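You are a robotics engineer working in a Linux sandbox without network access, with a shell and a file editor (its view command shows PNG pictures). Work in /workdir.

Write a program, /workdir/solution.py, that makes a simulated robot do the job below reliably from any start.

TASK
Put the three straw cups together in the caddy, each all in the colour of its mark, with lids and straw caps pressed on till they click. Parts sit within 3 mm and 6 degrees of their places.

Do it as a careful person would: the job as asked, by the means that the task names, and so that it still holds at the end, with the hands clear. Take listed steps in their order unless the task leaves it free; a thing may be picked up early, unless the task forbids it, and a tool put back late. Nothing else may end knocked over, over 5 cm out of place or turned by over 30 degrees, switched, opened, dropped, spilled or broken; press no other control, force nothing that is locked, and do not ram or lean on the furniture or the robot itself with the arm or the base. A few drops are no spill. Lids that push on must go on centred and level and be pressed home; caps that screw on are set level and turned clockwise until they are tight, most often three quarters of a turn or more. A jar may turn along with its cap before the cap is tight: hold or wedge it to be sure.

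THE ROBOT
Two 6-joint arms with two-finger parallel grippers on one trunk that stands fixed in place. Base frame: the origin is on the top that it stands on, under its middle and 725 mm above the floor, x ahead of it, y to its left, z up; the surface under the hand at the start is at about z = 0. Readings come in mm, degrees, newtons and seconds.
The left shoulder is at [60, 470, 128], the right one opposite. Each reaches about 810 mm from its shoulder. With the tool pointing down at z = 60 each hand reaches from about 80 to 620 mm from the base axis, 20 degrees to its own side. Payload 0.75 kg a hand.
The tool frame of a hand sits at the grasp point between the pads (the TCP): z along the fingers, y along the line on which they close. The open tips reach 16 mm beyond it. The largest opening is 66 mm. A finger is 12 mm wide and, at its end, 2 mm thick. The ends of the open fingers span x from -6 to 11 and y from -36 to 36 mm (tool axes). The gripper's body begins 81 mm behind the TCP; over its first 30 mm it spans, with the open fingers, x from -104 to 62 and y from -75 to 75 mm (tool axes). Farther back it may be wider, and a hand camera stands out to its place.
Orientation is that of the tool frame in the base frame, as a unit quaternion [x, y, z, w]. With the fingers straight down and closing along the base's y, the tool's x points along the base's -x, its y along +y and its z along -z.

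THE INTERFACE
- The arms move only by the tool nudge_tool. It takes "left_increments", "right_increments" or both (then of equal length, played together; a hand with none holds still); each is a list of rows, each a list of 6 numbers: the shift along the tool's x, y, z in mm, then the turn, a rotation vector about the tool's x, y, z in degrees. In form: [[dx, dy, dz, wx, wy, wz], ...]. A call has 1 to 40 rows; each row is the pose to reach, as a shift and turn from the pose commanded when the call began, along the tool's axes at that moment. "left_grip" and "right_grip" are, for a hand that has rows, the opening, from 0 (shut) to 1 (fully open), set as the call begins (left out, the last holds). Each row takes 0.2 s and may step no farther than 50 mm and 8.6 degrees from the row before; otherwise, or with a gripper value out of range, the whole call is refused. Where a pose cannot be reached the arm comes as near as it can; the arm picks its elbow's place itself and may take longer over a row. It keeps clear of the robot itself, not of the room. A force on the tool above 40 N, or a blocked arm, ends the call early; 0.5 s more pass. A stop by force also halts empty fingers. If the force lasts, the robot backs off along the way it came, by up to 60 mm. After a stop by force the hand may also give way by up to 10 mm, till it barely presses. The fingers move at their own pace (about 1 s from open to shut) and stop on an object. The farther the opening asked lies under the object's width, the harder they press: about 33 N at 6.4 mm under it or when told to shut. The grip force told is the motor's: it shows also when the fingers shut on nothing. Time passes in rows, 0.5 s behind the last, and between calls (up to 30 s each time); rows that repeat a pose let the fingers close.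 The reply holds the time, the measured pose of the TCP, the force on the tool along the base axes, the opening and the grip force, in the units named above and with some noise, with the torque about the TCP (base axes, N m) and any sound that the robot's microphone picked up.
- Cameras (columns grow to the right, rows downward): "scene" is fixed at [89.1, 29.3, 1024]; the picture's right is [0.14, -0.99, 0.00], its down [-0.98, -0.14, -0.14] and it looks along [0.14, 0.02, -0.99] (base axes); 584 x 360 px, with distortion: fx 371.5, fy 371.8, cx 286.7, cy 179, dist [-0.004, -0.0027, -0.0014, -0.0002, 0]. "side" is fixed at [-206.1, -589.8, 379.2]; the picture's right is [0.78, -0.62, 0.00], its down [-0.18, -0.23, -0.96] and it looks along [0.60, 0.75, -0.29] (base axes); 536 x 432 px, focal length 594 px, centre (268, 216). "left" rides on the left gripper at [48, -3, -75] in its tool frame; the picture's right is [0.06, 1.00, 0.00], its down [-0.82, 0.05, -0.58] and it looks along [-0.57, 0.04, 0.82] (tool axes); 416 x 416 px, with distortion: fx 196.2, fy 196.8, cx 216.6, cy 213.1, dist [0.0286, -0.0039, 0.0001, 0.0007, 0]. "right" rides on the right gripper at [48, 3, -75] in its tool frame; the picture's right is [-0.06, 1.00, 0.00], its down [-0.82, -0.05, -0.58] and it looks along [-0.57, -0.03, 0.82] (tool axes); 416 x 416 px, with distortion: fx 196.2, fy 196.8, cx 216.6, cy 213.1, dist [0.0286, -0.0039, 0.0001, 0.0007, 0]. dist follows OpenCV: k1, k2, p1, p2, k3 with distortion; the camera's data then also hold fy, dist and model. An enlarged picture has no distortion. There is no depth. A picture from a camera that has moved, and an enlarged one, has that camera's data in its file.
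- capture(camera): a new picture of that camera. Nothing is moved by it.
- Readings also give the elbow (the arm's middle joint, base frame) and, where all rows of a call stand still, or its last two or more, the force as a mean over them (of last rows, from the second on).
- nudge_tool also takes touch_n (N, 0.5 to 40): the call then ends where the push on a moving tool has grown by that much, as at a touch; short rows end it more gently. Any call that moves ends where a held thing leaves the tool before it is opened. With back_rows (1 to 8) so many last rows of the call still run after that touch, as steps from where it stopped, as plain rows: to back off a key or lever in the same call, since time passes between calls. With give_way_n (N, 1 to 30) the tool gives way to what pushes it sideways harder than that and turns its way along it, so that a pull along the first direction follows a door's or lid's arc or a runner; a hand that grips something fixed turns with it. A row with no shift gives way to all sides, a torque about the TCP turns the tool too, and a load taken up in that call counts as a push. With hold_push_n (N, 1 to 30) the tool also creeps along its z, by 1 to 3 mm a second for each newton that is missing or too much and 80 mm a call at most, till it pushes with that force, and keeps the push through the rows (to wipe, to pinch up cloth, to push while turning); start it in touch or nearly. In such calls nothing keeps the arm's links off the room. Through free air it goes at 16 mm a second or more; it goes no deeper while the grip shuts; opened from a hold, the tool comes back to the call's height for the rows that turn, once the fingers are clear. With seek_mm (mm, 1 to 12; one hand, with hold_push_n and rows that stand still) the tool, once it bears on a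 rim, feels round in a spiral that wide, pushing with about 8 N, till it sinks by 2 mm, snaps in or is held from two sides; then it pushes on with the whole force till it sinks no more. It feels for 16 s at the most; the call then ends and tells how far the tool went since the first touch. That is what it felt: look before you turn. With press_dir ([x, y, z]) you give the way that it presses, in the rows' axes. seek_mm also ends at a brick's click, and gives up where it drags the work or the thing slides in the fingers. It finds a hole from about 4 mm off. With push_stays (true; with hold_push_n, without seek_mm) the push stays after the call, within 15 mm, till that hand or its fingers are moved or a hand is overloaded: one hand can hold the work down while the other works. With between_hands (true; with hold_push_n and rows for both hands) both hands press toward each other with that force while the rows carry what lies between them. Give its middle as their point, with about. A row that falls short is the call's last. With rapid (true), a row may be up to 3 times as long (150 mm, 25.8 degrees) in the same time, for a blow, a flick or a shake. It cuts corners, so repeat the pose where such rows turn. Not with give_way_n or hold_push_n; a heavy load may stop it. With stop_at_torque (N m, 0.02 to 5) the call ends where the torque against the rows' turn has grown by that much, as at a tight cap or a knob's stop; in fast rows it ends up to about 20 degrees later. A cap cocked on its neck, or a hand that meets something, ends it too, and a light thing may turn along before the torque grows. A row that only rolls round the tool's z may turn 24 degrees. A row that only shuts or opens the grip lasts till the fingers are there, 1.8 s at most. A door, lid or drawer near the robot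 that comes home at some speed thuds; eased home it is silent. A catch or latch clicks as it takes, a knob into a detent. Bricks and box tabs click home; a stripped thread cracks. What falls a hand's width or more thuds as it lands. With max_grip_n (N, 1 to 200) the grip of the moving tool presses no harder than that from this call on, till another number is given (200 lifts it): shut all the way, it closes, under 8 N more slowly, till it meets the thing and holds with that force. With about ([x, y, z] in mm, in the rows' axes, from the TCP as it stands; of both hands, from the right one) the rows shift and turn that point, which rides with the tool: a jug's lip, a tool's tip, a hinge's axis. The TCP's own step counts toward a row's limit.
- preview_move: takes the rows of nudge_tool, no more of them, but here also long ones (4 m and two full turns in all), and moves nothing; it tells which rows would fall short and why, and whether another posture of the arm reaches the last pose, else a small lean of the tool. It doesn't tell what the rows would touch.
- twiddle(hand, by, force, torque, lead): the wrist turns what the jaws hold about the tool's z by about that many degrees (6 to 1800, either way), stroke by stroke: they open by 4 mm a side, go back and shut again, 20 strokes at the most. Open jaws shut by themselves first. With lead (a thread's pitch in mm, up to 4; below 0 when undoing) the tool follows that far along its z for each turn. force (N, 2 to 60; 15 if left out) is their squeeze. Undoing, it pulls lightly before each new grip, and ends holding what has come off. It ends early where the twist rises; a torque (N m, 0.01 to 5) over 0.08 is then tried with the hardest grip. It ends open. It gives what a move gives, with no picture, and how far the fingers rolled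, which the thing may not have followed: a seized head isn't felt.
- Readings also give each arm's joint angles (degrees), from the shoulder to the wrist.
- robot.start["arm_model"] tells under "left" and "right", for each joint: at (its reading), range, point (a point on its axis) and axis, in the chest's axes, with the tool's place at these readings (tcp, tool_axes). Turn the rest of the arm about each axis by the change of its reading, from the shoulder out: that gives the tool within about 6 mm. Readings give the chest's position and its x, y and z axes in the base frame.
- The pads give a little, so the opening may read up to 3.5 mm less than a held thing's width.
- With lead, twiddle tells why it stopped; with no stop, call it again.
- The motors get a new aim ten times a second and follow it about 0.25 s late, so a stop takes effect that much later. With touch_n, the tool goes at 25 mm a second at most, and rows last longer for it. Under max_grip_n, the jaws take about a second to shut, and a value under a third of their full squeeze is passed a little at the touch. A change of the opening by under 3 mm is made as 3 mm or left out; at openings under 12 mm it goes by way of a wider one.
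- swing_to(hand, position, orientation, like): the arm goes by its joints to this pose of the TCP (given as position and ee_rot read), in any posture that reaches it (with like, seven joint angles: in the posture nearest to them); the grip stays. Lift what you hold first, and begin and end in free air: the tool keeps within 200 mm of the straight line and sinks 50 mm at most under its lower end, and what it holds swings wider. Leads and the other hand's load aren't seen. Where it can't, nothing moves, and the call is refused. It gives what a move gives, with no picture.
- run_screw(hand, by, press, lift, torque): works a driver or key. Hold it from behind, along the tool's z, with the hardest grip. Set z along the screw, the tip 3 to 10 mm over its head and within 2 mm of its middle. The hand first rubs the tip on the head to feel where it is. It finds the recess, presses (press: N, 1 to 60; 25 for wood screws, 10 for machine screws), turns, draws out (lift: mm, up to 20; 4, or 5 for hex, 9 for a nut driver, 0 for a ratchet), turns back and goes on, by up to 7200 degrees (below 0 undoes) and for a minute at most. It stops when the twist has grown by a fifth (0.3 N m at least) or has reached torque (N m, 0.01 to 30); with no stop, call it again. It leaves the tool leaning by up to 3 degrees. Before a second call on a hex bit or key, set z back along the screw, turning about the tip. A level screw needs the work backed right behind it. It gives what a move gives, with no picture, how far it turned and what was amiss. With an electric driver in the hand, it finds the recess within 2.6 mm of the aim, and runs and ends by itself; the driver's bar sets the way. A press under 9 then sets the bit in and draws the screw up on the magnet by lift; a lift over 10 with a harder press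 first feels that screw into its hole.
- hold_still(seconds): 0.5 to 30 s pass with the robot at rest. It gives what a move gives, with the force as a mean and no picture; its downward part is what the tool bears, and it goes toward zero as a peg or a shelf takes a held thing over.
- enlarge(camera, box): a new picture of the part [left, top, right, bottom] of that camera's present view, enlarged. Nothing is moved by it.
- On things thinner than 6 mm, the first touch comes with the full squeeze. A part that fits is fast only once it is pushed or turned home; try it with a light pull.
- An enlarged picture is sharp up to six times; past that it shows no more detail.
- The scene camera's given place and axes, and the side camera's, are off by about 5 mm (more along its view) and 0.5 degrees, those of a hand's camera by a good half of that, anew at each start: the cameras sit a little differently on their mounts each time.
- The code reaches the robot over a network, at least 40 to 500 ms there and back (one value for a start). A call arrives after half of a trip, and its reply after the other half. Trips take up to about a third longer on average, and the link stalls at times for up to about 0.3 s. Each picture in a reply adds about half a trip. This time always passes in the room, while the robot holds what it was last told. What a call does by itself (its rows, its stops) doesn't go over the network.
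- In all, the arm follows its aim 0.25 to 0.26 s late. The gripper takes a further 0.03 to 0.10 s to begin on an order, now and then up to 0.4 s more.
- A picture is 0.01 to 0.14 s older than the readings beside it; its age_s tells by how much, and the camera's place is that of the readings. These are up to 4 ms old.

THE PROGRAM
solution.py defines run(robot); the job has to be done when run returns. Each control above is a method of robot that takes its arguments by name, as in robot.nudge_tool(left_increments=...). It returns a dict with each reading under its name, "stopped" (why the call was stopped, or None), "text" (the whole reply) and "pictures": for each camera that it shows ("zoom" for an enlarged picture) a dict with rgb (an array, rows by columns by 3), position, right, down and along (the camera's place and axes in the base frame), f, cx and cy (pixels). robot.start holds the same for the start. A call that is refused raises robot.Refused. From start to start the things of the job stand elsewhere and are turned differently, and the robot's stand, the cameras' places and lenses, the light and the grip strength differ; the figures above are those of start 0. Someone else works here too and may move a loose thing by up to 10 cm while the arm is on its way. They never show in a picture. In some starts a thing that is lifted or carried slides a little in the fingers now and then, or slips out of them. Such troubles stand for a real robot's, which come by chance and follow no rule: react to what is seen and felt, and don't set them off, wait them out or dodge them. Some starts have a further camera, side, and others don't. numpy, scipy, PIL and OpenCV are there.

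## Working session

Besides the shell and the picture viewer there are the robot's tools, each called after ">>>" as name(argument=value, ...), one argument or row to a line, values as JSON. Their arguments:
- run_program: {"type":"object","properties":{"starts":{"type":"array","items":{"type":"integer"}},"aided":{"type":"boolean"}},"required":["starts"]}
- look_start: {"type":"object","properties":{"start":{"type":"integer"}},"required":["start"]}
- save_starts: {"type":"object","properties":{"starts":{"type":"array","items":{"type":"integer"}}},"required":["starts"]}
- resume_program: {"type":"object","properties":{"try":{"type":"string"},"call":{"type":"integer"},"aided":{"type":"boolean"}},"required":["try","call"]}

Start 0 reads:
t: 0.0
left_position: [320.2, 151.5, 221.0]
left_ee_rot: [0.001, 1.0, 0.004, -0.003]
left_wrist_force: [-0.3, 0.8, -0.3]
left_moment: [0.0, 0.0, 0.0]
left_gripper_width: 66.0
left_finger_force: 0.0
left_joint angles: [50.8, 10.6, 0.0, 77.7, 0.0, 92.3, 50.6]
left_elbow: [132.3, 382.0, 412.1]
right_position: [332.1, -123.7, 220.8]
right_ee_rot: [-0.002, 1.0, -0.004, -0.003]
right_wrist_force: [0.6, 0.6, 0.5]
right_moment: [-0.01, 0.04, -0.02]
right_gripper_width: 66.0
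right_finger_force: 0.0
right_joint angles: [51.8, 16.7, 0.0, 69.0, 0.1, 94.8, 51.6]
right_elbow: [148.8, -356.9, 398.1]
chest position: [-0.1, -0.1, 128.0]
chest axes: [[1.0, 0.0, 0.0], [0.0, 1.0, 0.0], [0.0, 0.0, 1.0]]
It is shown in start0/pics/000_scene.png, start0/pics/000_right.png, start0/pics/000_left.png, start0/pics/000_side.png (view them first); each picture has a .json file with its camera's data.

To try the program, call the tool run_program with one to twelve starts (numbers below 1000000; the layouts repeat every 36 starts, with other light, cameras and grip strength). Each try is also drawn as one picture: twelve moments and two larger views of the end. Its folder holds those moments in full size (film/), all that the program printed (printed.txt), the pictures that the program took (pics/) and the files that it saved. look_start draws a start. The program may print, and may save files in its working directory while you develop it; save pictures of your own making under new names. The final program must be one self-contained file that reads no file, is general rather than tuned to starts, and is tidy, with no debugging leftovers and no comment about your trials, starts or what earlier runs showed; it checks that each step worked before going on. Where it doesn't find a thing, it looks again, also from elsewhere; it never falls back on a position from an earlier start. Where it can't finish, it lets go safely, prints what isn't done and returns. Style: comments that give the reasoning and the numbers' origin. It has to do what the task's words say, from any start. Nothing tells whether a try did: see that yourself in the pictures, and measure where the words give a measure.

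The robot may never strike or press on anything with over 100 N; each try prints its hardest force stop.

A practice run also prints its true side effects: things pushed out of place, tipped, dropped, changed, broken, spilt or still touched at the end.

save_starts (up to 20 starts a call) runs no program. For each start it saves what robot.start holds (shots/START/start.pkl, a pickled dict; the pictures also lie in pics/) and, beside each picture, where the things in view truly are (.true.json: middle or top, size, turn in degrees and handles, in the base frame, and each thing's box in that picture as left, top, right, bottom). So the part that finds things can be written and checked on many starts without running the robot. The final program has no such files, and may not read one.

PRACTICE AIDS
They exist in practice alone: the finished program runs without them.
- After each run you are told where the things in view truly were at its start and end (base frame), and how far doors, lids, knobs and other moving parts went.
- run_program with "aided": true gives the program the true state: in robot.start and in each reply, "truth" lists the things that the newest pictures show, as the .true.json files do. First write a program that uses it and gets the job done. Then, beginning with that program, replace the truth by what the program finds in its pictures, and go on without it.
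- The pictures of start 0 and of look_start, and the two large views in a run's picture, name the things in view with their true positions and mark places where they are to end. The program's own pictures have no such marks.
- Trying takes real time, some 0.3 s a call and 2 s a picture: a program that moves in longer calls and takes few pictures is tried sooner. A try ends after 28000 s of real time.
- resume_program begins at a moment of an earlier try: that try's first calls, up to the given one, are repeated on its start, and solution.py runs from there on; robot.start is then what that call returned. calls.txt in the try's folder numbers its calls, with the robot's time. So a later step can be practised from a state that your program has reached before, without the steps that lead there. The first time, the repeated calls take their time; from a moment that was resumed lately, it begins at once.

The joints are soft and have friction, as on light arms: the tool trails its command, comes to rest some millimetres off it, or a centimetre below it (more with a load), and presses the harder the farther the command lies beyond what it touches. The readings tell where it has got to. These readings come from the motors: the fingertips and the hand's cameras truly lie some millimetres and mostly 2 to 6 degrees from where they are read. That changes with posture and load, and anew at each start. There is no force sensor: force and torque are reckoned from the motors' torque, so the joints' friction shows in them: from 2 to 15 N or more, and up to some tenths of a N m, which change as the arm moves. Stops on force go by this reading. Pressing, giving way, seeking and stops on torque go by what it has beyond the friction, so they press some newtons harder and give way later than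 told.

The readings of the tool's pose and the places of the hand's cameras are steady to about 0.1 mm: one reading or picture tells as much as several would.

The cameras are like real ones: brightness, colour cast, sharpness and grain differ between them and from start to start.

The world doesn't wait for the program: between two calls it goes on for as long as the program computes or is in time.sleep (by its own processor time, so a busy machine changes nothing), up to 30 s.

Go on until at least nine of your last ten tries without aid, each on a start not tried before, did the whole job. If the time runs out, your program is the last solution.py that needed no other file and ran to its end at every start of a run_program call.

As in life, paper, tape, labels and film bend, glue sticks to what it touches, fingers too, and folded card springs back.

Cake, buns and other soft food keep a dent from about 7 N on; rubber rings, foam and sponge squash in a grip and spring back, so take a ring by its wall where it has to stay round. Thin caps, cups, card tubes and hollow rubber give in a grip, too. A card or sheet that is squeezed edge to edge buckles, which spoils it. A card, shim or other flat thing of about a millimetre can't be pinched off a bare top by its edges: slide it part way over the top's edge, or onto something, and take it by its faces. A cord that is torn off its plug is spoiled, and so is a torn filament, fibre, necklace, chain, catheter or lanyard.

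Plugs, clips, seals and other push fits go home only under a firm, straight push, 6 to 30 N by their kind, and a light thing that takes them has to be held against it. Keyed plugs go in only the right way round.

```bash
cd /workdir; ls -laR . | head -50; cat start0/pics/*.json; nproc; free -g; python3 -c "import cv2, scipy, numpy; print(cv2.__version__, scipy.__version__, numpy.__version__)"; pip list 2>/dev/null
```

```text
.:
total 16
drwxr-xr-x  4 agent agent 4096 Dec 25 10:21 .
drwxr-xr-x 22 root  root  4096 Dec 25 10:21 ..
drwxr-xr-x  2 agent agent 4096 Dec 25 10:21 pics
drwxr-xr-x  3 agent agent 4096 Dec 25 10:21 start0

./pics:
total 8
drwxr-xr-x 2 agent agent 4096 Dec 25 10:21 .
drwxr-xr-x 4 agent agent 4096 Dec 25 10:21 ..

./start0:
total 12
drwxr-xr-x 3 agent agent 4096 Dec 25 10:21 .
drwxr-xr-x 4 agent agent 4096 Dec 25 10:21 ..
drwxr-xr-x 2 agent agent 4096 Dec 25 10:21 pics

./start0/pics:
total 1168
drwxr-xr-x 2 agent agent   4096 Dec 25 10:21 .
drwxr-xr-x 3 agent agent   4096 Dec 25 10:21 ..
-rw-r--r-- 1 agent agent    272 Jan  1  1970 000_left.json
-rw-r--r-- 1 agent agent 235193 Jan  1  1970 000_left.png
-rw-r--r-- 1 agent agent    275 Jan  1  1970 000_right.json
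-rw-r--r-- 1 agent agent 243790 Jan  1  1970 000_right.png
-rw-r--r-- 1 agent agent    273 Jan  1  1970 000_scene.json
-rw-r--r-- 1 agent agent 306002 Jan  1  1970 000_scene.png
-rw-r--r-- 1 agent agent    197 Jan  1  1970 000_side.json
-rw-r--r-- 1 agent agent 378004 Jan  1  1970 000_side.png
{"position": [273.2, 148.2, 296.7], "right": [-0.0593, 0.9982, 0.0084], "down": [0.8214, 0.044, 0.5685], "along": [0.5671, 0.0407, -0.8226], "f": 196.2, "cx": 216.6, "cy": 213.1, "fy": 196.8, "dist": [0.0286, -0.0039, 0.0001, 0.0007, 0], "model": "radial", "age_s": 0.036}{"position": [285.5, -120.0, 295.4], "right": [0.0561, 0.9983, -0.0087], "down": [0.8214, -0.0413, 0.569], "along": [0.5677, -0.0391, -0.8223], "f": 196.2, "cx": 216.6, "cy": 213.1, "fy": 196.8, "dist": [0.0286, -0.0039, 0.0001, 0.0007, 0], "model": "radial", "age_s": 0.025}{"position": [89.1, 29.3, 1024.0], "right": [0.1375, -0.9905, 0.0], "down": [-0.9804, -0.136, -0.1425], "along": [0.1412, 0.0196, -0.9898], "f": 371.5, "cx": 286.7, "cy": 179.0, "fy": 371.8, "dist": [-0.004, -0.0027, -0.0014, -0.0002, 0], "model": "radial", "age_s": 0.046}{"position": [-206.1, -589.8, 379.2], "right": [0.7818, -0.6236, 0.0], "down": [-0.1824, -0.2286, -0.9563], "along": [0.5963, 0.7476, -0.2925], "f": 593.5, "cx": 268.0, "cy": 216.0, "age_s": 0.053}2
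               total        used        free      shared  buff/cache   available
Mem:               3           0           3           0           0           3
Swap:              0           0           0
4.12.0 1.16.1 2.3.5
```

View /workdir/start0/pics/000_scene.png

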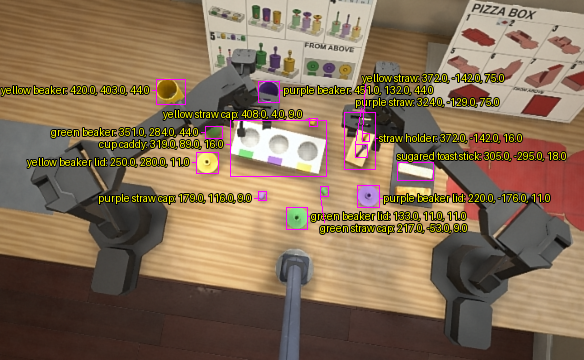

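View /workdir/start0/pics/000_right.png

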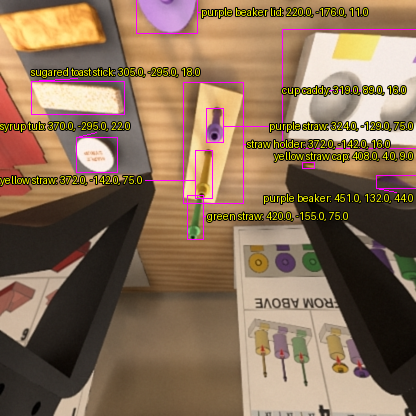

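View /workdir/start0/pics/000_left.png

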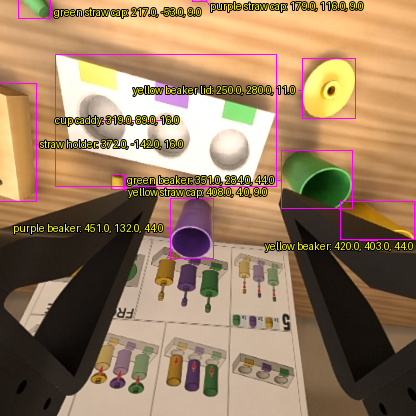

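View /workdir/start0/pics/000_side.png

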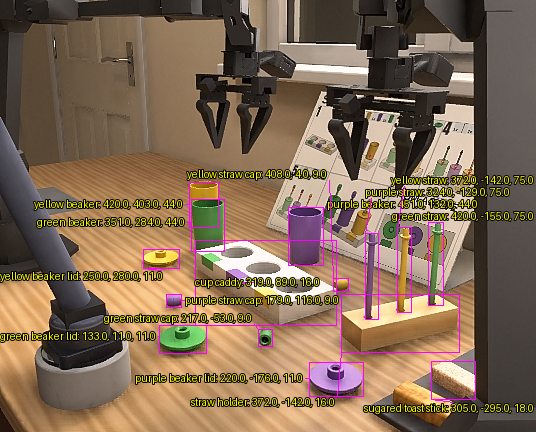

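>>> save_starts(
  starts=[0,1,2,3,4,5,6,7,8,9,10,11,12,13,14,15,16,17,18,19],
)

```text
shots/0: start.pkl, pics/000_scene.true.json, pics/000_right.true.json, pics/000_left.true.json, pics/000_side.true.json
shots/1: start.pkl, pics/000_scene.true.json, pics/000_right.true.json, pics/000_left.true.json, pics/000_side.true.json
shots/2: start.pkl, pics/000_scene.true.json, pics/000_right.true.json, pics/000_left.true.json, pics/000_side.true.json
shots/3: start.pkl, pics/000_scene.true.json, pics/000_right.true.json, pics/000_left.true.json, pics/000_side.true.json
shots/4: start.pkl, pics/000_scene.true.json, pics/000_right.true.json, pics/000_left.true.json, pics/000_side.true.json
shots/5: start.pkl, pics/000_scene.true.json, pics/000_right.true.json, pics/000_left.true.json, pics/000_side.true.json
shots/6: start.pkl, pics/000_scene.true.json, pics/000_right.true.json, pics/000_left.true.json, pics/000_side.true.json
shots/7: start.pkl, pics/000_scene.true.json, pics/000_right.true.json, pics/000_left.true.json, pics/000_side.true.json
shots/8: start.pkl, pics/000_scene.true.json, pics/000_right.true.json, pics/000_left.true.json, pics/000_side.true.json
shots/9: start.pkl, pics/000_scene.true.json, pics/000_right.true.json, pics/000_left.true.json, pics/000_side.true.json
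shots/10: start.pkl, pics/000_scene.true.json, pics/000_right.true.json, pics/000_left.true.json, pics/000_side.true.json
shots/11: start.pkl, pics/000_scene.true.json, pics/000_right.true.json, pics/000_left.true.json, pics/000_side.true.json
shots/12: start.pkl, pics/000_scene.true.json, pics/000_right.true.json, pics/000_left.true.json, pics/000_side.true.json
shots/13: start.pkl, pics/000_scene.true.json, pics/000_right.true.json, pics/000_left.true.json, pics/000_side.true.json
shots/14: start.pkl, pics/000_scene.true.json, pics/000_right.true.json, pics/000_left.true.json, pics/000_side.true.json
shots/15: start.pkl, pics/000_scene.true.json, pics/000_right.true.json, pics/000_left.true.json, pics/000_side.true.json
shots/16: start.pkl, pics/000_scene.true.json, pics/000_right.true.json, pics/000_left.true.json, pics/000_side.true.json
shots/17: start.pkl, pics/000_scene.true.json, pics/000_right.true.json, pics/000_left.true.json, pics/000_side.true.json
shots/18: start.pkl, pics/000_scene.true.json, pics/000_right.true.json, pics/000_left.true.json, pics/000_side.true.json
shots/19: start.pkl, pics/000_scene.true.json, pics/000_right.true.json, pics/000_left.true.json, pics/000_side.true.json
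```

```bash
cd /workdir; ls shots/0 shots/0/pics; cat shots/0/pics/000_scene.true.json; echo; python3 -c "
import pickle
s=pickle.load(open('shots/0/start.pkl','rb'))
for k,v in s.items():
    if k=='pictures':
        for c,p in v.items(): print(c,{a:(b if a!='rgb' else b.shape) for a,b in p.items()})
    else: print(k,':',v)
"
```

```text
shots/0:
pics
start.pkl

shots/0/pics:
000_left.json
000_left.png
000_left.true.json
000_right.json
000_right.png
000_right.true.json
000_scene.json
000_scene.png
000_scene.true.json
000_side.json
000_side.png
000_side.true.json
{"time_s": 0.0, "things": [{"name": "cup caddy", "centre": [319.0, 89.0, 16.0], "size": [250.0, 98.0, 32.0], "yaw": -95.0, "tilt": 0, "foot_top_z": [0.0, 32.0], "box": [230, 120, 326, 176]}, {"name": "green beaker", "centre": [351.0, 284.0, 44.0], "size": [60.0, 58.0, 88.0], "yaw": 139.0, "tilt": 0, "foot_top_z": [0.0, 88.0], "box": [205, 126, 222, 138]}, {"name": "green straw", "centre": [420.0, -155.0, 75.0], "size": [14.0, 14.0, 140.0], "yaw": -15.0, "tilt": 0, "foot_top_z": [5.0, 145.0]}, {"name": "purple beaker", "centre": [451.0, 132.0, 44.0], "size": [60.0, 58.0, 88.0], "yaw": 69.0, "tilt": 0, "foot_top_z": [0.0, 88.0], "box": [258, 81, 279, 102]}, {"name": "purple straw", "centre": [324.0, -129.0, 75.0], "size": [14.0, 14.0, 140.0], "yaw": -15.0, "tilt": 0, "foot_top_z": [5.0, 145.0], "box": [355, 144, 367, 157]}, {"name": "yellow beaker", "centre": [420.0, 403.0, 44.0], "size": [60.0, 58.0, 88.0], "yaw": 90.0, "tilt": 0, "foot_top_z": [0.0, 88.0], "box": [156, 79, 185, 104]}, {"name": "yellow straw", "centre": [372.0, -142.0, 75.0], "size": [14.0, 14.0, 140.0], "yaw": -15.0, "tilt": 0, "foot_top_z": [5.0, 145.0], "box": [362, 133, 369, 141]}, {"name": "green beaker lid", "centre": [133.0, 11.0, 11.0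], "size": [60.0, 60.0, 21.0], "yaw": 157.0, "tilt": 0, "foot_top_z": [0.0, 21.0], "box": [286, 207, 307, 229]}, {"name": "green straw cap", "centre": [217.0, -53.0, 9.0], "size": [17.0, 17.0, 20.0], "yaw": 46.0, "tilt": 90, "foot_top_z": [0.0, 17.0], "box": [320, 186, 328, 196]}, {"name": "purple beaker lid", "centre": [220.0, -176.0, 11.0], "size": [60.0, 60.0, 21.0], "yaw": 3.0, "tilt": 0, "foot_top_z": [0.0, 21.0], "box": [357, 185, 379, 207]}, {"name": "purple straw cap", "centre": [179.0, 116.0, 9.0], "size": [17.0, 17.0, 20.0], "yaw": 159.0, "tilt": 90, "foot_top_z": [0.0, 17.0], "box": [258, 191, 266, 200]}, {"name": "yellow beaker lid", "centre": [250.0, 280.0, 11.0], "size": [60.0, 60.0, 21.0], "yaw": 95.0, "tilt": 0, "foot_top_z": [0.0, 21.0], "box": [196, 152, 218, 173]}, {"name": "yellow straw cap", "centre": [408.0, 4.0, 9.0], "size": [17.0, 17.0, 20.0], "yaw": 172.0, "tilt": 90, "foot_top_z": [0.0, 17.0], "box": [309, 118, 317, 126]}, {"name": "straw holder", "centre": [372.0, -142.0, 16.0], "size": [150.0, 50.0, 32.0], "yaw": -15.0, "tilt": 0, "foot_top_z": [0.0, 32.0], "box": [344, 112, 375, 169]}, {"name": "syrup tub", "centre": [370.0, -295.0, 22.0], "size": [46.0, 46.0, 28.0], "yaw": -90.0, "tilt": 0, "foot_top_z": [8.0, 36.0]}, {"name": "sugared toast stick", "centre": [305.0, -295.0, 18.0], "size": [94.0, 27.0, 20.0], "yaw": -95.0, "tilt": 0, "foot_top_z": [8.0, 28.0], "box": [397, 162, 433, 180]}]}
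stopped : None
text : t: 0.0
left_position: [320.2, 151.5, 221.0]
left_ee_rot: [0.001, 1.0, 0.004, -0.003]
left_wrist_force: [-0.3, 0.8, -0.3]
left_moment: [0.0, 0.0, 0.0]
left_gripper_width: 66.0
left_finger_force: 0.0
left_joint angles: [50.8, 10.6, 0.0, 77.7, 0.0, 92.3, 50.6]
left_elbow: [132.3, 382.0, 412.1]
right_position: [332.1, -123.7, 220.8]
right_ee_rot: [-0.002, 1.0, -0.004, -0.003]
right_wrist_force: [0.6, 0.6, 0.5]
right_moment: [-0.01, 0.04, -0.02]
right_gripper_width: 66.0
right_finger_force: 0.0
right_joint angles: [51.8, 16.7, 0.0, 69.0, 0.1, 94.8, 51.6]
right_elbow: [148.8, -356.9, 398.1]
chest position: [-0.1, -0.1, 128.0]
chest axes: [[1.0, 0.0, 0.0], [0.0, 1.0, 0.0], [0.0, 0.0, 1.0]]
t : 0.0
left_position : [320.2, 151.5, 221.0]
left_ee_rot : [0.001, 1.0, 0.004, -0.003]
left_wrist_force : [-0.3, 0.8, -0.3]
left_moment : [0.0, 0.0, 0.0]
left_gripper_width : 66.0
left_finger_force : 0.0
left_joint angles : [50.8, 10.6, 0.0, 77.7, 0.0, 92.3, 50.6]
left_elbow : [132.3, 382.0, 412.1]
right_position : [332.1, -123.7, 220.8]
right_ee_rot : [-0.002, 1.0, -0.004, -0.003]
right_wrist_force : [0.6, 0.6, 0.5]
right_moment : [-0.01, 0.04, -0.02]
right_gripper_width : 66.0
right_finger_force : 0.0
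right_joint angles : [51.8, 16.7, 0.0, 69.0, 0.1, 94.8, 51.6]
right_elbow : [148.8, -356.9, 398.1]
chest position : [-0.1, -0.1, 128.0]
chest axes : [[1.0, 0.0, 0.0], [0.0, 1.0, 0.0], [0.0, 0.0, 1.0]]
scene {'position': array([  89.1,   29.3, 1024. ]), 'right': array([ 0.1375, -0.9905,  0.    ]), 'down': array([-0.9804, -0.136 , -0.1425]), 'along': array([ 0.1412,  0.0196, -0.9898]), 'f': 371.5, 'cx': 286.7, 'cy': 179.0, 'fy': 371.8, 'dist': array([-0.004 , -0.0027, -0.0014, -0.0002,  0.    ]), 'model': 'radial', 'age_s': 0.046, 'rgb': (360, 584, 3)}
right {'position': array([ 285.5, -120. ,  295.4]), 'right': array([ 0.0561,  0.9983, -0.0087]), 'down': array([ 0.8214, -0.0413,  0.569 ]), 'along': array([ 0.5677, -0.0391, -0.8223]), 'f': 196.2, 'cx': 216.6, 'cy': 213.1, 'fy': 196.8, 'dist': array([ 0.0286, -0.0039,  0.0001,  0.0007,  0.    ]), 'model': 'radial', 'age_s': 0.025, 'rgb': (416, 416, 3)}
left {'position': array([273.2, 148.2, 296.7]), 'right': array([-0.0593,  0.9982,  0.0084]), 'down': array([0.8214, 0.044 , 0.5685]), 'along': array([ 0.5671,  0.0407, -0.8226]), 'f': 196.2, 'cx': 216.6, 'cy': 213.1, 'fy': 196.8, 'dist': array([ 0.0286, -0.0039,  0.0001,  0.0007,  0.    ]), 'model': 'radial', 'age_s': 0.036, 'rgb': (416, 416, 3)}
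side {'position': array([-206.1, -589.8,  379.2]), 'right': array([ 0.7818, -0.6236,  0.    ]), 'down': array([-0.1824, -0.2286, -0.9563]), 'along': array([ 0.5963,  0.7476, -0.2925]), 'f': 593.5, 'cx': 268.0, 'cy': 216.0, 'age_s': 0.053, 'rgb': (432, 536, 3)}
arm_model : {'left': {'at': [50.76, 10.6, 0.0, 77.74, 0.01, 92.34, 50.65], 'range': [[-175.0, 175.0], [-104.0, 70.0], [0.0, 0.0], [2.0, 178.0], [-175.0, 175.0], [-105.0, 126.0], [-175.0, 175.0]], 'point': [[60.0, 470.0, -48.0], [60.0, 470.0, 0.0], [60.0, 470.0, 0.0], [131.9, 381.9, 284.0], [258.4, 227.1, 289.8], [321.6, 149.7, 292.7], [320.8, 150.6, 187.9]], 'axis': [[0.0, 0.0, -1.0], [0.7745, 0.6326, 0.0], [0.0, 0.0, 0.0], [0.7745, 0.6326, 0.0], [-0.6323, 0.7742, -0.029], [0.7745, 0.6326, -0.0001], [0.0076, -0.0091, 0.9999]], 'slides': [False, False, False, False, False, False, False], 'tcp': [320.2, 151.5, 92.9], 'tool_axes': [[-1.0, 0.0011, 0.0068], [0.0012, 1.0, 0.0091], [-0.0068, 0.0091, -0.9999]]}, 'right': {'at': [51.8, 16.71, 0.0, 69.04, 0.08, 94.83, 51.6], 'range': [[-175.0, 175.0], [-104.0, 70.0], [0.0, 0.0], [2.0, 178.0], [-175.0, 175.0], [-105.0, 126.0], [-175.0, 175.0]], 'point': [[60.0, -470.0, -48.0], [60.0, -470.0, 0.0], [60.0, -470.0, 0.0], [148.6, -357.4, 270.3], [271.9, -200.7, 285.1], [333.6, -122.3, 292.5], [332.9, -123.0, 187.8]], 'axis': [[0.0, 0.0, 1.0], [-0.7858, 0.6184, 0.0], [0.0, 0.0, 0.0], [-0.7858, 0.6184, 0.0], [0.6167, 0.7837, 0.0742], [-0.7859, 0.6183, 0.0014], [-0.0073, -0.007, -0.9999]], 'slides': [False, False, False, False, False, False, False], 'tcp': [332.2, -123.7, 92.8], 'tool_axes': [[-1.0, -0.0027, 0.0066], [-0.0028, 1.0, -0.007], [-0.0065, -0.007, -1.0]]}}
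```

>>> save_starts(
  starts=[20,21,22,23,24,25,26,27,28,29,30,31,32,33,34,35],
)

```text
shots/20: start.pkl, pics/000_scene.true.json, pics/000_right.true.json, pics/000_left.true.json, pics/000_side.true.json
shots/21: start.pkl, pics/000_scene.true.json, pics/000_right.true.json, pics/000_left.true.json, pics/000_side.true.json
shots/22: start.pkl, pics/000_scene.true.json, pics/000_right.true.json, pics/000_left.true.json, pics/000_side.true.json
shots/23: start.pkl, pics/000_scene.true.json, pics/000_right.true.json, pics/000_left.true.json, pics/000_side.true.json
shots/24: start.pkl, pics/000_scene.true.json, pics/000_right.true.json, pics/000_left.true.json, pics/000_side.true.json
shots/25: start.pkl, pics/000_scene.true.json, pics/000_right.true.json, pics/000_left.true.json, pics/000_side.true.json
shots/26: start.pkl, pics/000_scene.true.json, pics/000_right.true.json, pics/000_left.true.json, pics/000_side.true.json
shots/27: start.pkl, pics/000_scene.true.json, pics/000_right.true.json, pics/000_left.true.json, pics/000_side.true.json
shots/28: start.pkl, pics/000_scene.true.json, pics/000_right.true.json, pics/000_left.true.json, pics/000_side.true.json
shots/29: start.pkl, pics/000_scene.true.json, pics/000_right.true.json, pics/000_left.true.json, pics/000_side.true.json
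shots/30: start.pkl, pics/000_scene.true.json, pics/000_right.true.json, pics/000_left.true.json, pics/000_side.true.json
shots/31: start.pkl, pics/000_scene.true.json, pics/000_right.true.json, pics/000_left.true.json, pics/000_side.true.json
shots/32: start.pkl, pics/000_scene.true.json, pics/000_right.true.json, pics/000_left.true.json, pics/000_side.true.json
shots/33: start.pkl, pics/000_scene.true.json, pics/000_right.true.json, pics/000_left.true.json, pics/000_side.true.json
shots/34: start.pkl, pics/000_scene.true.json, pics/000_right.true.json, pics/000_left.true.json, pics/000_side.true.json
shots/35: start.pkl, pics/000_scene.true.json, pics/000_right.true.json, pics/000_left.true.json, pics/000_side.true.json
```

```bash
cd /workdir; mkdir -p dev; cat > dev/ov.py <<'E'
import pickle, json, numpy as np, cv2, glob
ims=[]
for s in range(36):
    d=pickle.load(open(f'shots/{s}/start.pkl','rb'))
    im=d['scene']['rgb'].copy()
    cv2.putText(im,str(s),(5,20),0,0.7,(255,0,0),2)
    ims.append(im)
for k in range(3):
    g=np.vstack([np.hstack(ims[k*12+r*3:k*12+r*3+3]) for r in range(4)])
    cv2.imwrite(f'dev/ov{k}.png',g[...,::-1])
E
python3 dev/ov.py
python3 - <<'E'
import pickle, json, numpy as np, glob
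for s in range(36):
    d=pickle.load(open(f'/workdir/shots/{s}/start.pkl','rb'))
    T={}
    for f in glob.glob(f'/workdir/shots/{s}/pics/*.true.json'):
        for t in json.load(open(f))['things']: T[t['name']]=t
    print(s,'side' in d, d['left_position'],d['right_position'],d['arm_model']['left']['point'][1],d['chest position'],np.round(d['scene']['position']), d['scene']['rgb'].shape,d['scene']['f'],d['left']['rgb'].shape,d['left']['f'])
    if s<12:
      print('   ',[(n,t['size']) for n,t in T.items() if n in('cup caddy','straw holder')], [ (n,t['size']) for n,t in T.items() if n.split()[0]==[k for k in T if k.endswith(' beaker')][0].split()[0]],[k.split()[0] for k in T if k.endswith(' beaker')], [k for k in T if 'straw' not in k and 'beaker' not in k])
E
```

```text
Traceback (most recent call last):
  File "/workdir/dev/ov.py", line 5, in <module>
    im=d['scene']['rgb'].copy()
       ~^^^^^^^^^
KeyError: 'scene'
Traceback (most recent call last):
  File "<stdin>", line 7, in <module>
KeyError: 'scene'
```

View /workdir/dev/ov0.png

```text
The path /workdir/dev/ov0.png does not exist. Please provide a valid path.
```

```bash
cd /workdir; sed -i "s/d\['scene'\]/d['pictures']['scene']/" dev/ov.py
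python3 dev/ov.py
python3 - <<'E'
import pickle, json, numpy as np, glob
for s in range(36):
    d=pickle.load(open(f'/workdir/shots/{s}/start.pkl','rb'))
    P=d['pictures']
    T={}
    for f in glob.glob(f'/workdir/shots/{s}/pics/*.true.json'):
        for t in json.load(open(f))['things']: T[t['name']]=t
    print(s,'side' in P, d['left_position'],d['right_position'],d['arm_model']['left']['point'][1],d['chest position'],np.round(P['scene']['position']), P['scene']['rgb'].shape,P['scene']['f'],P['left']['rgb'].shape,P['left']['f'])
    if s<12:
      print('   ',[(n,t['size']) for n,t in T.items() if n in('cup caddy','straw holder')], [ (n,t['size']) for n,t in T.items() if n.split()[0]==[k for k in T if k.endswith(' beaker')][0].split()[0]],[k.split()[0] for k in T if k.endswith(' beaker')], [k for k in T if 'straw' not in k and 'beaker' not in k])
E
```

```text
0 True [320.2, 151.5, 221.0] [332.1, -123.7, 220.8] [60.0, 470.0, 0.0] [-0.1, -0.1, 128.0] [  89.   29. 1024.] (360, 584, 3) 371.5 (416, 416, 3) 196.2
    [('cup caddy', [250.0, 98.0, 32.0]), ('straw holder', [150.0, 50.0, 32.0])] [('green beaker', [60.0, 58.0, 88.0]), ('green straw', [14.0, 14.0, 140.0]), ('green beaker lid', [60.0, 60.0, 21.0]), ('green straw cap', [17.0, 17.0, 20.0])] ['green', 'purple', 'yellow'] ['cup caddy', 'syrup tub', 'sugared toast stick']
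1 True [289.9, 11.6, 219.6] [342.1, -329.1, 260.0] [60.0, 470.0, 0.0] [-0.1, -0.1, 128.0] [-120.  125. 1294.] (360, 584, 3) 485.2 (416, 416, 3) 196.2
    [('cup caddy', [250.0, 98.0, 32.0]), ('straw holder', [150.0, 50.0, 32.0])] [('green beaker', [60.0, 58.0, 88.0]), ('green straw', [14.0, 14.0, 140.0]), ('green beaker lid', [60.0, 60.0, 21.0]), ('green straw cap', [17.0, 17.0, 20.0])] ['green', 'purple', 'yellow'] ['cup caddy', 'syrup tub', 'sugared toast stick']
2 True [289.3, 23.6, 219.9] [309.6, -281.9, 338.9] [60.0, 470.0, 0.0] [-0.2, -0.0, 127.9] [114.  12. 995.] (360, 584, 3) 466.0 (416, 416, 3) 196.2
    [('cup caddy', [250.0, 98.0, 32.0]), ('straw holder', [150.0, 50.0, 32.0])] [('green beaker', [60.0, 58.0, 88.0]), ('green straw', [14.0, 14.0, 140.0]), ('green beaker lid', [60.0, 60.0, 21.0]), ('green straw cap', [17.0, 17.0, 20.0])] ['green', 'purple', 'yellow'] ['cup caddy', 'sugared toast stick']
3 True [328.3, 133.6, 243.2] [318.9, -154.1, 221.3] [60.0, 470.0, 0.0] [-0.1, -0.0, 128.1] [ 448.  -95. 1378.] (360, 584, 3) 485.2 (416, 416, 3) 196.2
    [('cup caddy', [250.0, 98.0, 32.0]), ('straw holder', [150.0, 50.0, 32.0])] [('green beaker', [60.0, 58.0, 88.0]), ('green straw', [14.0, 14.0, 140.0]), ('green beaker lid', [60.0, 60.0, 21.0]), ('green straw cap', [17.0, 17.0, 20.0])] ['green', 'purple', 'yellow'] ['cup caddy', 'sugared toast stick', 'syrup tub']
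4 True [348.7, 315.4, 289.9] [289.9, -12.0, 220.6] [60.0, 470.0, 0.0] [-0.1, -0.1, 128.0] [-93.  39. 990.] (360, 584, 3) 405.8 (416, 416, 3) 196.2
    [('cup caddy', [250.0, 98.0, 32.0]), ('straw holder', [150.0, 50.0, 32.0])] [('green beaker', [60.0, 58.0, 88.0]), ('green straw', [14.0, 14.0, 140.0]), ('green beaker lid', [60.0, 60.0, 21.0]), ('green straw cap', [17.0, 17.0, 20.0])] ['green', 'purple', 'yellow'] ['cup caddy', 'sugared toast stick', 'golden toast stick']
5 True [279.6, 218.5, 324.8] [287.1, -40.2, 220.8] [60.0, 470.0, 0.0] [-0.1, -0.1, 128.1] [-108.  413. 1330.] (360, 584, 3) 485.2 (416, 416, 3) 196.2
    [('cup caddy', [250.0, 98.0, 32.0]), ('straw holder', [150.0, 50.0, 32.0])] [('green beaker', [60.0, 58.0, 88.0]), ('green straw', [14.0, 14.0, 140.0]), ('green beaker lid', [60.0, 60.0, 21.0]), ('green straw cap', [17.0, 17.0, 20.0])] ['green', 'purple', 'yellow'] ['cup caddy', 'sugared toast stick', 'golden toast stick']
6 True [345.8, 235.8, 261.6] [396.4, -469.5, 255.4] [60.0, 470.0, 0.0] [0.1, -0.0, 128.1] [ -21.  -74. 1084.] (360, 584, 3) 422.0 (416, 416, 3) 196.2
    [('cup caddy', [250.0, 98.0, 32.0])] [('green beaker', [60.0, 58.0, 88.0]), ('green straw', [14.0, 14.0, 140.0]), ('green beaker lid', [60.0, 60.0, 21.0]), ('green straw cap', [17.0, 17.0, 20.0])] ['green', 'purple', 'yellow'] ['cup caddy', 'red pizza box left front ear', 'red pizza box front wall', 'red pizza box wall top']
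7 True [333.0, 121.8, 244.1] [320.0, -152.1, 221.1] [60.0, 470.0, 0.0] [-0.0, -0.0, 128.0] [ 333. -343. 1384.] (360, 584, 3) 485.2 (416, 416, 3) 196.2
    [('cup caddy', [250.0, 98.0, 32.0]), ('straw holder', [150.0, 50.0, 32.0])] [('green beaker', [60.0, 58.0, 88.0]), ('green straw', [14.0, 14.0, 140.0]), ('green beaker lid', [60.0, 60.0, 21.0]), ('green straw cap', [17.0, 17.0, 20.0])] ['green', 'purple', 'yellow'] ['cup caddy', 'sugared toast stick', 'syrup tub']
8 True [340.8, 97.4, 220.2] [311.9, -168.2, 272.7] [60.0, 470.0, 0.0] [-0.1, 0.1, 128.0] [ 38. 157. 961.] (360, 584, 3) 391.5 (416, 416, 3) 196.2
    [('cup caddy', [250.0, 98.0, 32.0]), ('straw holder', [150.0, 50.0, 32.0])] [('green beaker', [60.0, 58.0, 88.0]), ('green straw', [14.0, 14.0, 140.0]), ('green beaker lid', [60.0, 60.0, 21.0]), ('green straw cap', [17.0, 17.0, 20.0])] ['green', 'purple', 'yellow'] ['cup caddy', 'sugared toast stick']
9 True [338.1, 246.0, 221.5] [285.2, -52.9, 255.5] [60.0, 470.0, 0.0] [-0.1, -0.0, 128.2] [ 109. -106.  987.] (360, 584, 3) 485.2 (416, 416, 3) 196.2
    [('cup caddy', [250.0, 98.0, 32.0]), ('straw holder', [150.0, 50.0, 32.0])] [('green beaker', [60.0, 58.0, 88.0]), ('green straw', [14.0, 14.0, 140.0]), ('green beaker lid', [60.0, 60.0, 21.0]), ('green straw cap', [17.0, 17.0, 20.0])] ['green', 'purple', 'yellow'] ['cup caddy', 'sugared toast stick']
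10 True [312.3, 278.6, 318.8] [289.3, -21.8, 218.8] [60.0, 470.0, 0.0] [-0.0, -0.2, 128.1] [-133.  -29. 1016.] (360, 584, 3) 379.0 (416, 416, 3) 196.2
    [('cup caddy', [250.0, 98.0, 32.0]), ('straw holder', [150.0, 50.0, 32.0])] [('green beaker', [60.0, 58.0, 88.0]), ('green straw', [14.0, 14.0, 140.0]), ('green beaker lid', [60.0, 60.0, 21.0]), ('green straw cap', [17.0, 17.0, 20.0])] ['green', 'purple', 'yellow'] ['cup caddy', 'sugared toast stick', 'golden toast stick']
11 True [291.3, 202.7, 307.8] [344.0, -85.2, 219.0] [60.0, 470.0, 0.0] [0.0, -0.0, 127.9] [ 43. -94. 988.] (360, 584, 3) 320.9 (416, 416, 3) 196.2
    [('cup caddy', [250.0, 98.0, 32.0]), ('straw holder', [150.0, 50.0, 32.0])] [('green beaker', [60.0, 58.0, 88.0]), ('green straw', [14.0, 14.0, 140.0]), ('green beaker lid', [60.0, 60.0, 21.0]), ('green straw cap', [17.0, 17.0, 20.0])] ['green', 'purple', 'yellow'] ['cup caddy', 'syrup tub', 'sugared toast stick']
12 True [281.7, 70.6, 271.7] [316.5, -158.2, 222.5] [60.0, 470.0, 0.0] [0.1, -0.0, 128.0] [ 213.  103. 1056.] (360, 584, 3) 345.1 (416, 416, 3) 196.2
13 True [289.0, 24.2, 219.8] [361.7, -316.7, 275.8] [60.0, 470.0, 0.0] [0.0, 0.0, 128.1] [  43.   -0. 1043.] (360, 584, 3) 403.9 (416, 416, 3) 196.2
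14 True [351.2, 50.1, 219.8] [275.1, -223.7, 303.6] [60.0, 470.0, 0.0] [0.1, -0.1, 128.0] [-37. -87. 991.] (360, 584, 3) 373.9 (416, 416, 3) 196.2
15 True [372.7, 261.3, 222.5] [345.7, -77.2, 220.6] [60.0, 470.0, 0.0] [0.0, 0.1, 128.1] [-190. -118. 1298.] (360, 584, 3) 485.2 (416, 416, 3) 196.2
16 True [338.7, 105.2, 241.6] [330.2, -128.5, 222.0] [60.0, 470.0, 0.0] [0.0, 0.2, 127.8] [ 567. -324. 1259.] (360, 584, 3) 485.2 (416, 416, 3) 196.2
17 True [373.8, 188.4, 221.0] [337.0, -108.7, 251.9] [60.0, 470.0, 0.0] [-0.0, 0.1, 128.0] [  66. -129.  996.] (360, 584, 3) 364.7 (416, 416, 3) 196.2
18 True [351.0, 49.1, 220.6] [305.2, -286.8, 309.7] [60.0, 470.0, 0.0] [-0.0, 0.0, 128.1] [  43.   68. 1032.] (360, 584, 3) 377.9 (416, 416, 3) 196.2
19 True [320.0, 152.1, 220.5] [316.0, -159.7, 221.0] [60.0, 470.0, 0.0] [0.1, 0.0, 128.0] [ 152.  276. 1496.] (360, 584, 3) 485.2 (416, 416, 3) 196.2
20 True [288.3, 205.6, 314.7] [287.7, -34.9, 220.2] [60.0, 470.0, 0.0] [-0.1, 0.0, 127.9] [ -78.  113. 1360.] (360, 584, 3) 485.2 (416, 416, 3) 196.2
21 True [275.4, 222.8, 329.3] [289.3, -17.3, 218.9] [60.0, 470.0, 0.0] [0.0, 0.0, 127.8] [722. 373. 757.] (360, 584, 3) 359.1 (416, 416, 3) 196.2
22 True [395.7, 469.8, 205.1] [382.9, -464.2, 308.6] [60.0, 470.0, 0.0] [-0.1, -0.0, 128.0] [  52.  102. 1137.] (360, 584, 3) 417.0 (416, 416, 3) 196.2
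23 True [354.3, 222.4, 222.6] [347.3, -69.5, 220.9] [60.0, 470.0, 0.0] [-0.1, -0.1, 128.0] [112. 151. 997.] (360, 584, 3) 394.4 (416, 416, 3) 196.2
24 True [319.4, 153.3, 221.4] [329.7, -128.8, 221.1] [60.0, 470.0, 0.0] [-0.1, 0.2, 127.8] [ 70. 363. 978.] (360, 584, 3) 434.3 (416, 416, 3) 196.2
25 True [338.6, 106.0, 258.6] [319.9, -152.2, 220.9] [60.0, 470.0, 0.0] [-0.0, 0.1, 128.2] [-28. 206. 968.] (360, 584, 3) 429.6 (416, 416, 3) 196.2
26 True [343.8, 84.7, 220.1] [358.1, -215.2, 221.6] [60.0, 470.0, 0.0] [-0.2, -0.1, 128.2] [609. 602. 673.] (360, 584, 3) 413.4 (416, 416, 3) 196.2
27 True [312.7, 278.3, 290.4] [289.8, -7.1, 218.5] [60.0, 470.0, 0.0] [-0.1, -0.0, 128.0] [-180.  160.  998.] (360, 584, 3) 382.3 (416, 416, 3) 196.2
28 True [345.5, 80.3, 249.6] [303.7, -181.8, 290.3] [60.0, 470.0, 0.0] [0.1, -0.1, 128.0] [   6.  160. 1036.] (360, 584, 3) 407.3 (416, 416, 3) 196.2
29 True [326.5, 137.7, 253.3] [317.6, -156.5, 222.4] [60.0, 470.0, 0.0] [0.1, 0.1, 127.8] [ -57.  210. 1318.] (360, 584, 3) 485.2 (416, 416, 3) 196.2
30 True [288.5, 23.6, 220.7] [395.9, -470.1, 219.4] [60.0, 470.0, 0.0] [0.1, 0.1, 128.0] [ -73.   15. 1381.] (360, 584, 3) 485.2 (416, 416, 3) 196.2
31 True [395.9, 469.8, 204.4] [316.2, -405.6, 329.2] [60.0, 470.0, 0.0] [-0.1, 0.1, 128.2] [ -37.   67. 1108.] (360, 584, 3) 477.6 (416, 416, 3) 196.2
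32 True [347.7, 69.5, 219.7] [291.3, -299.8, 299.0] [60.0, 470.0, 0.0] [0.0, -0.0, 127.9] [ 57. 230. 963.] (360, 584, 3) 414.5 (416, 416, 3) 196.2
33 True [350.7, 49.8, 218.6] [337.4, -247.5, 275.5] [60.0, 470.0, 0.0] [-0.0, -0.1, 128.0] [  27.  144. 1022.] (360, 584, 3) 462.7 (416, 416, 3) 196.2
34 True [397.1, 469.7, 296.7] [382.8, -439.1, 301.9] [60.0, 470.0, 0.0] [0.2, -0.1, 128.1] [  37.   86. 1136.] (360, 584, 3) 442.7 (416, 416, 3) 196.2
35 True [344.7, 83.3, 220.8] [350.5, -228.3, 222.7] [60.0, 470.0, 0.0] [-0.1, -0.1, 128.0] [ -17.  387. 1249.] (360, 584, 3) 485.2 (416, 416, 3) 196.2
```

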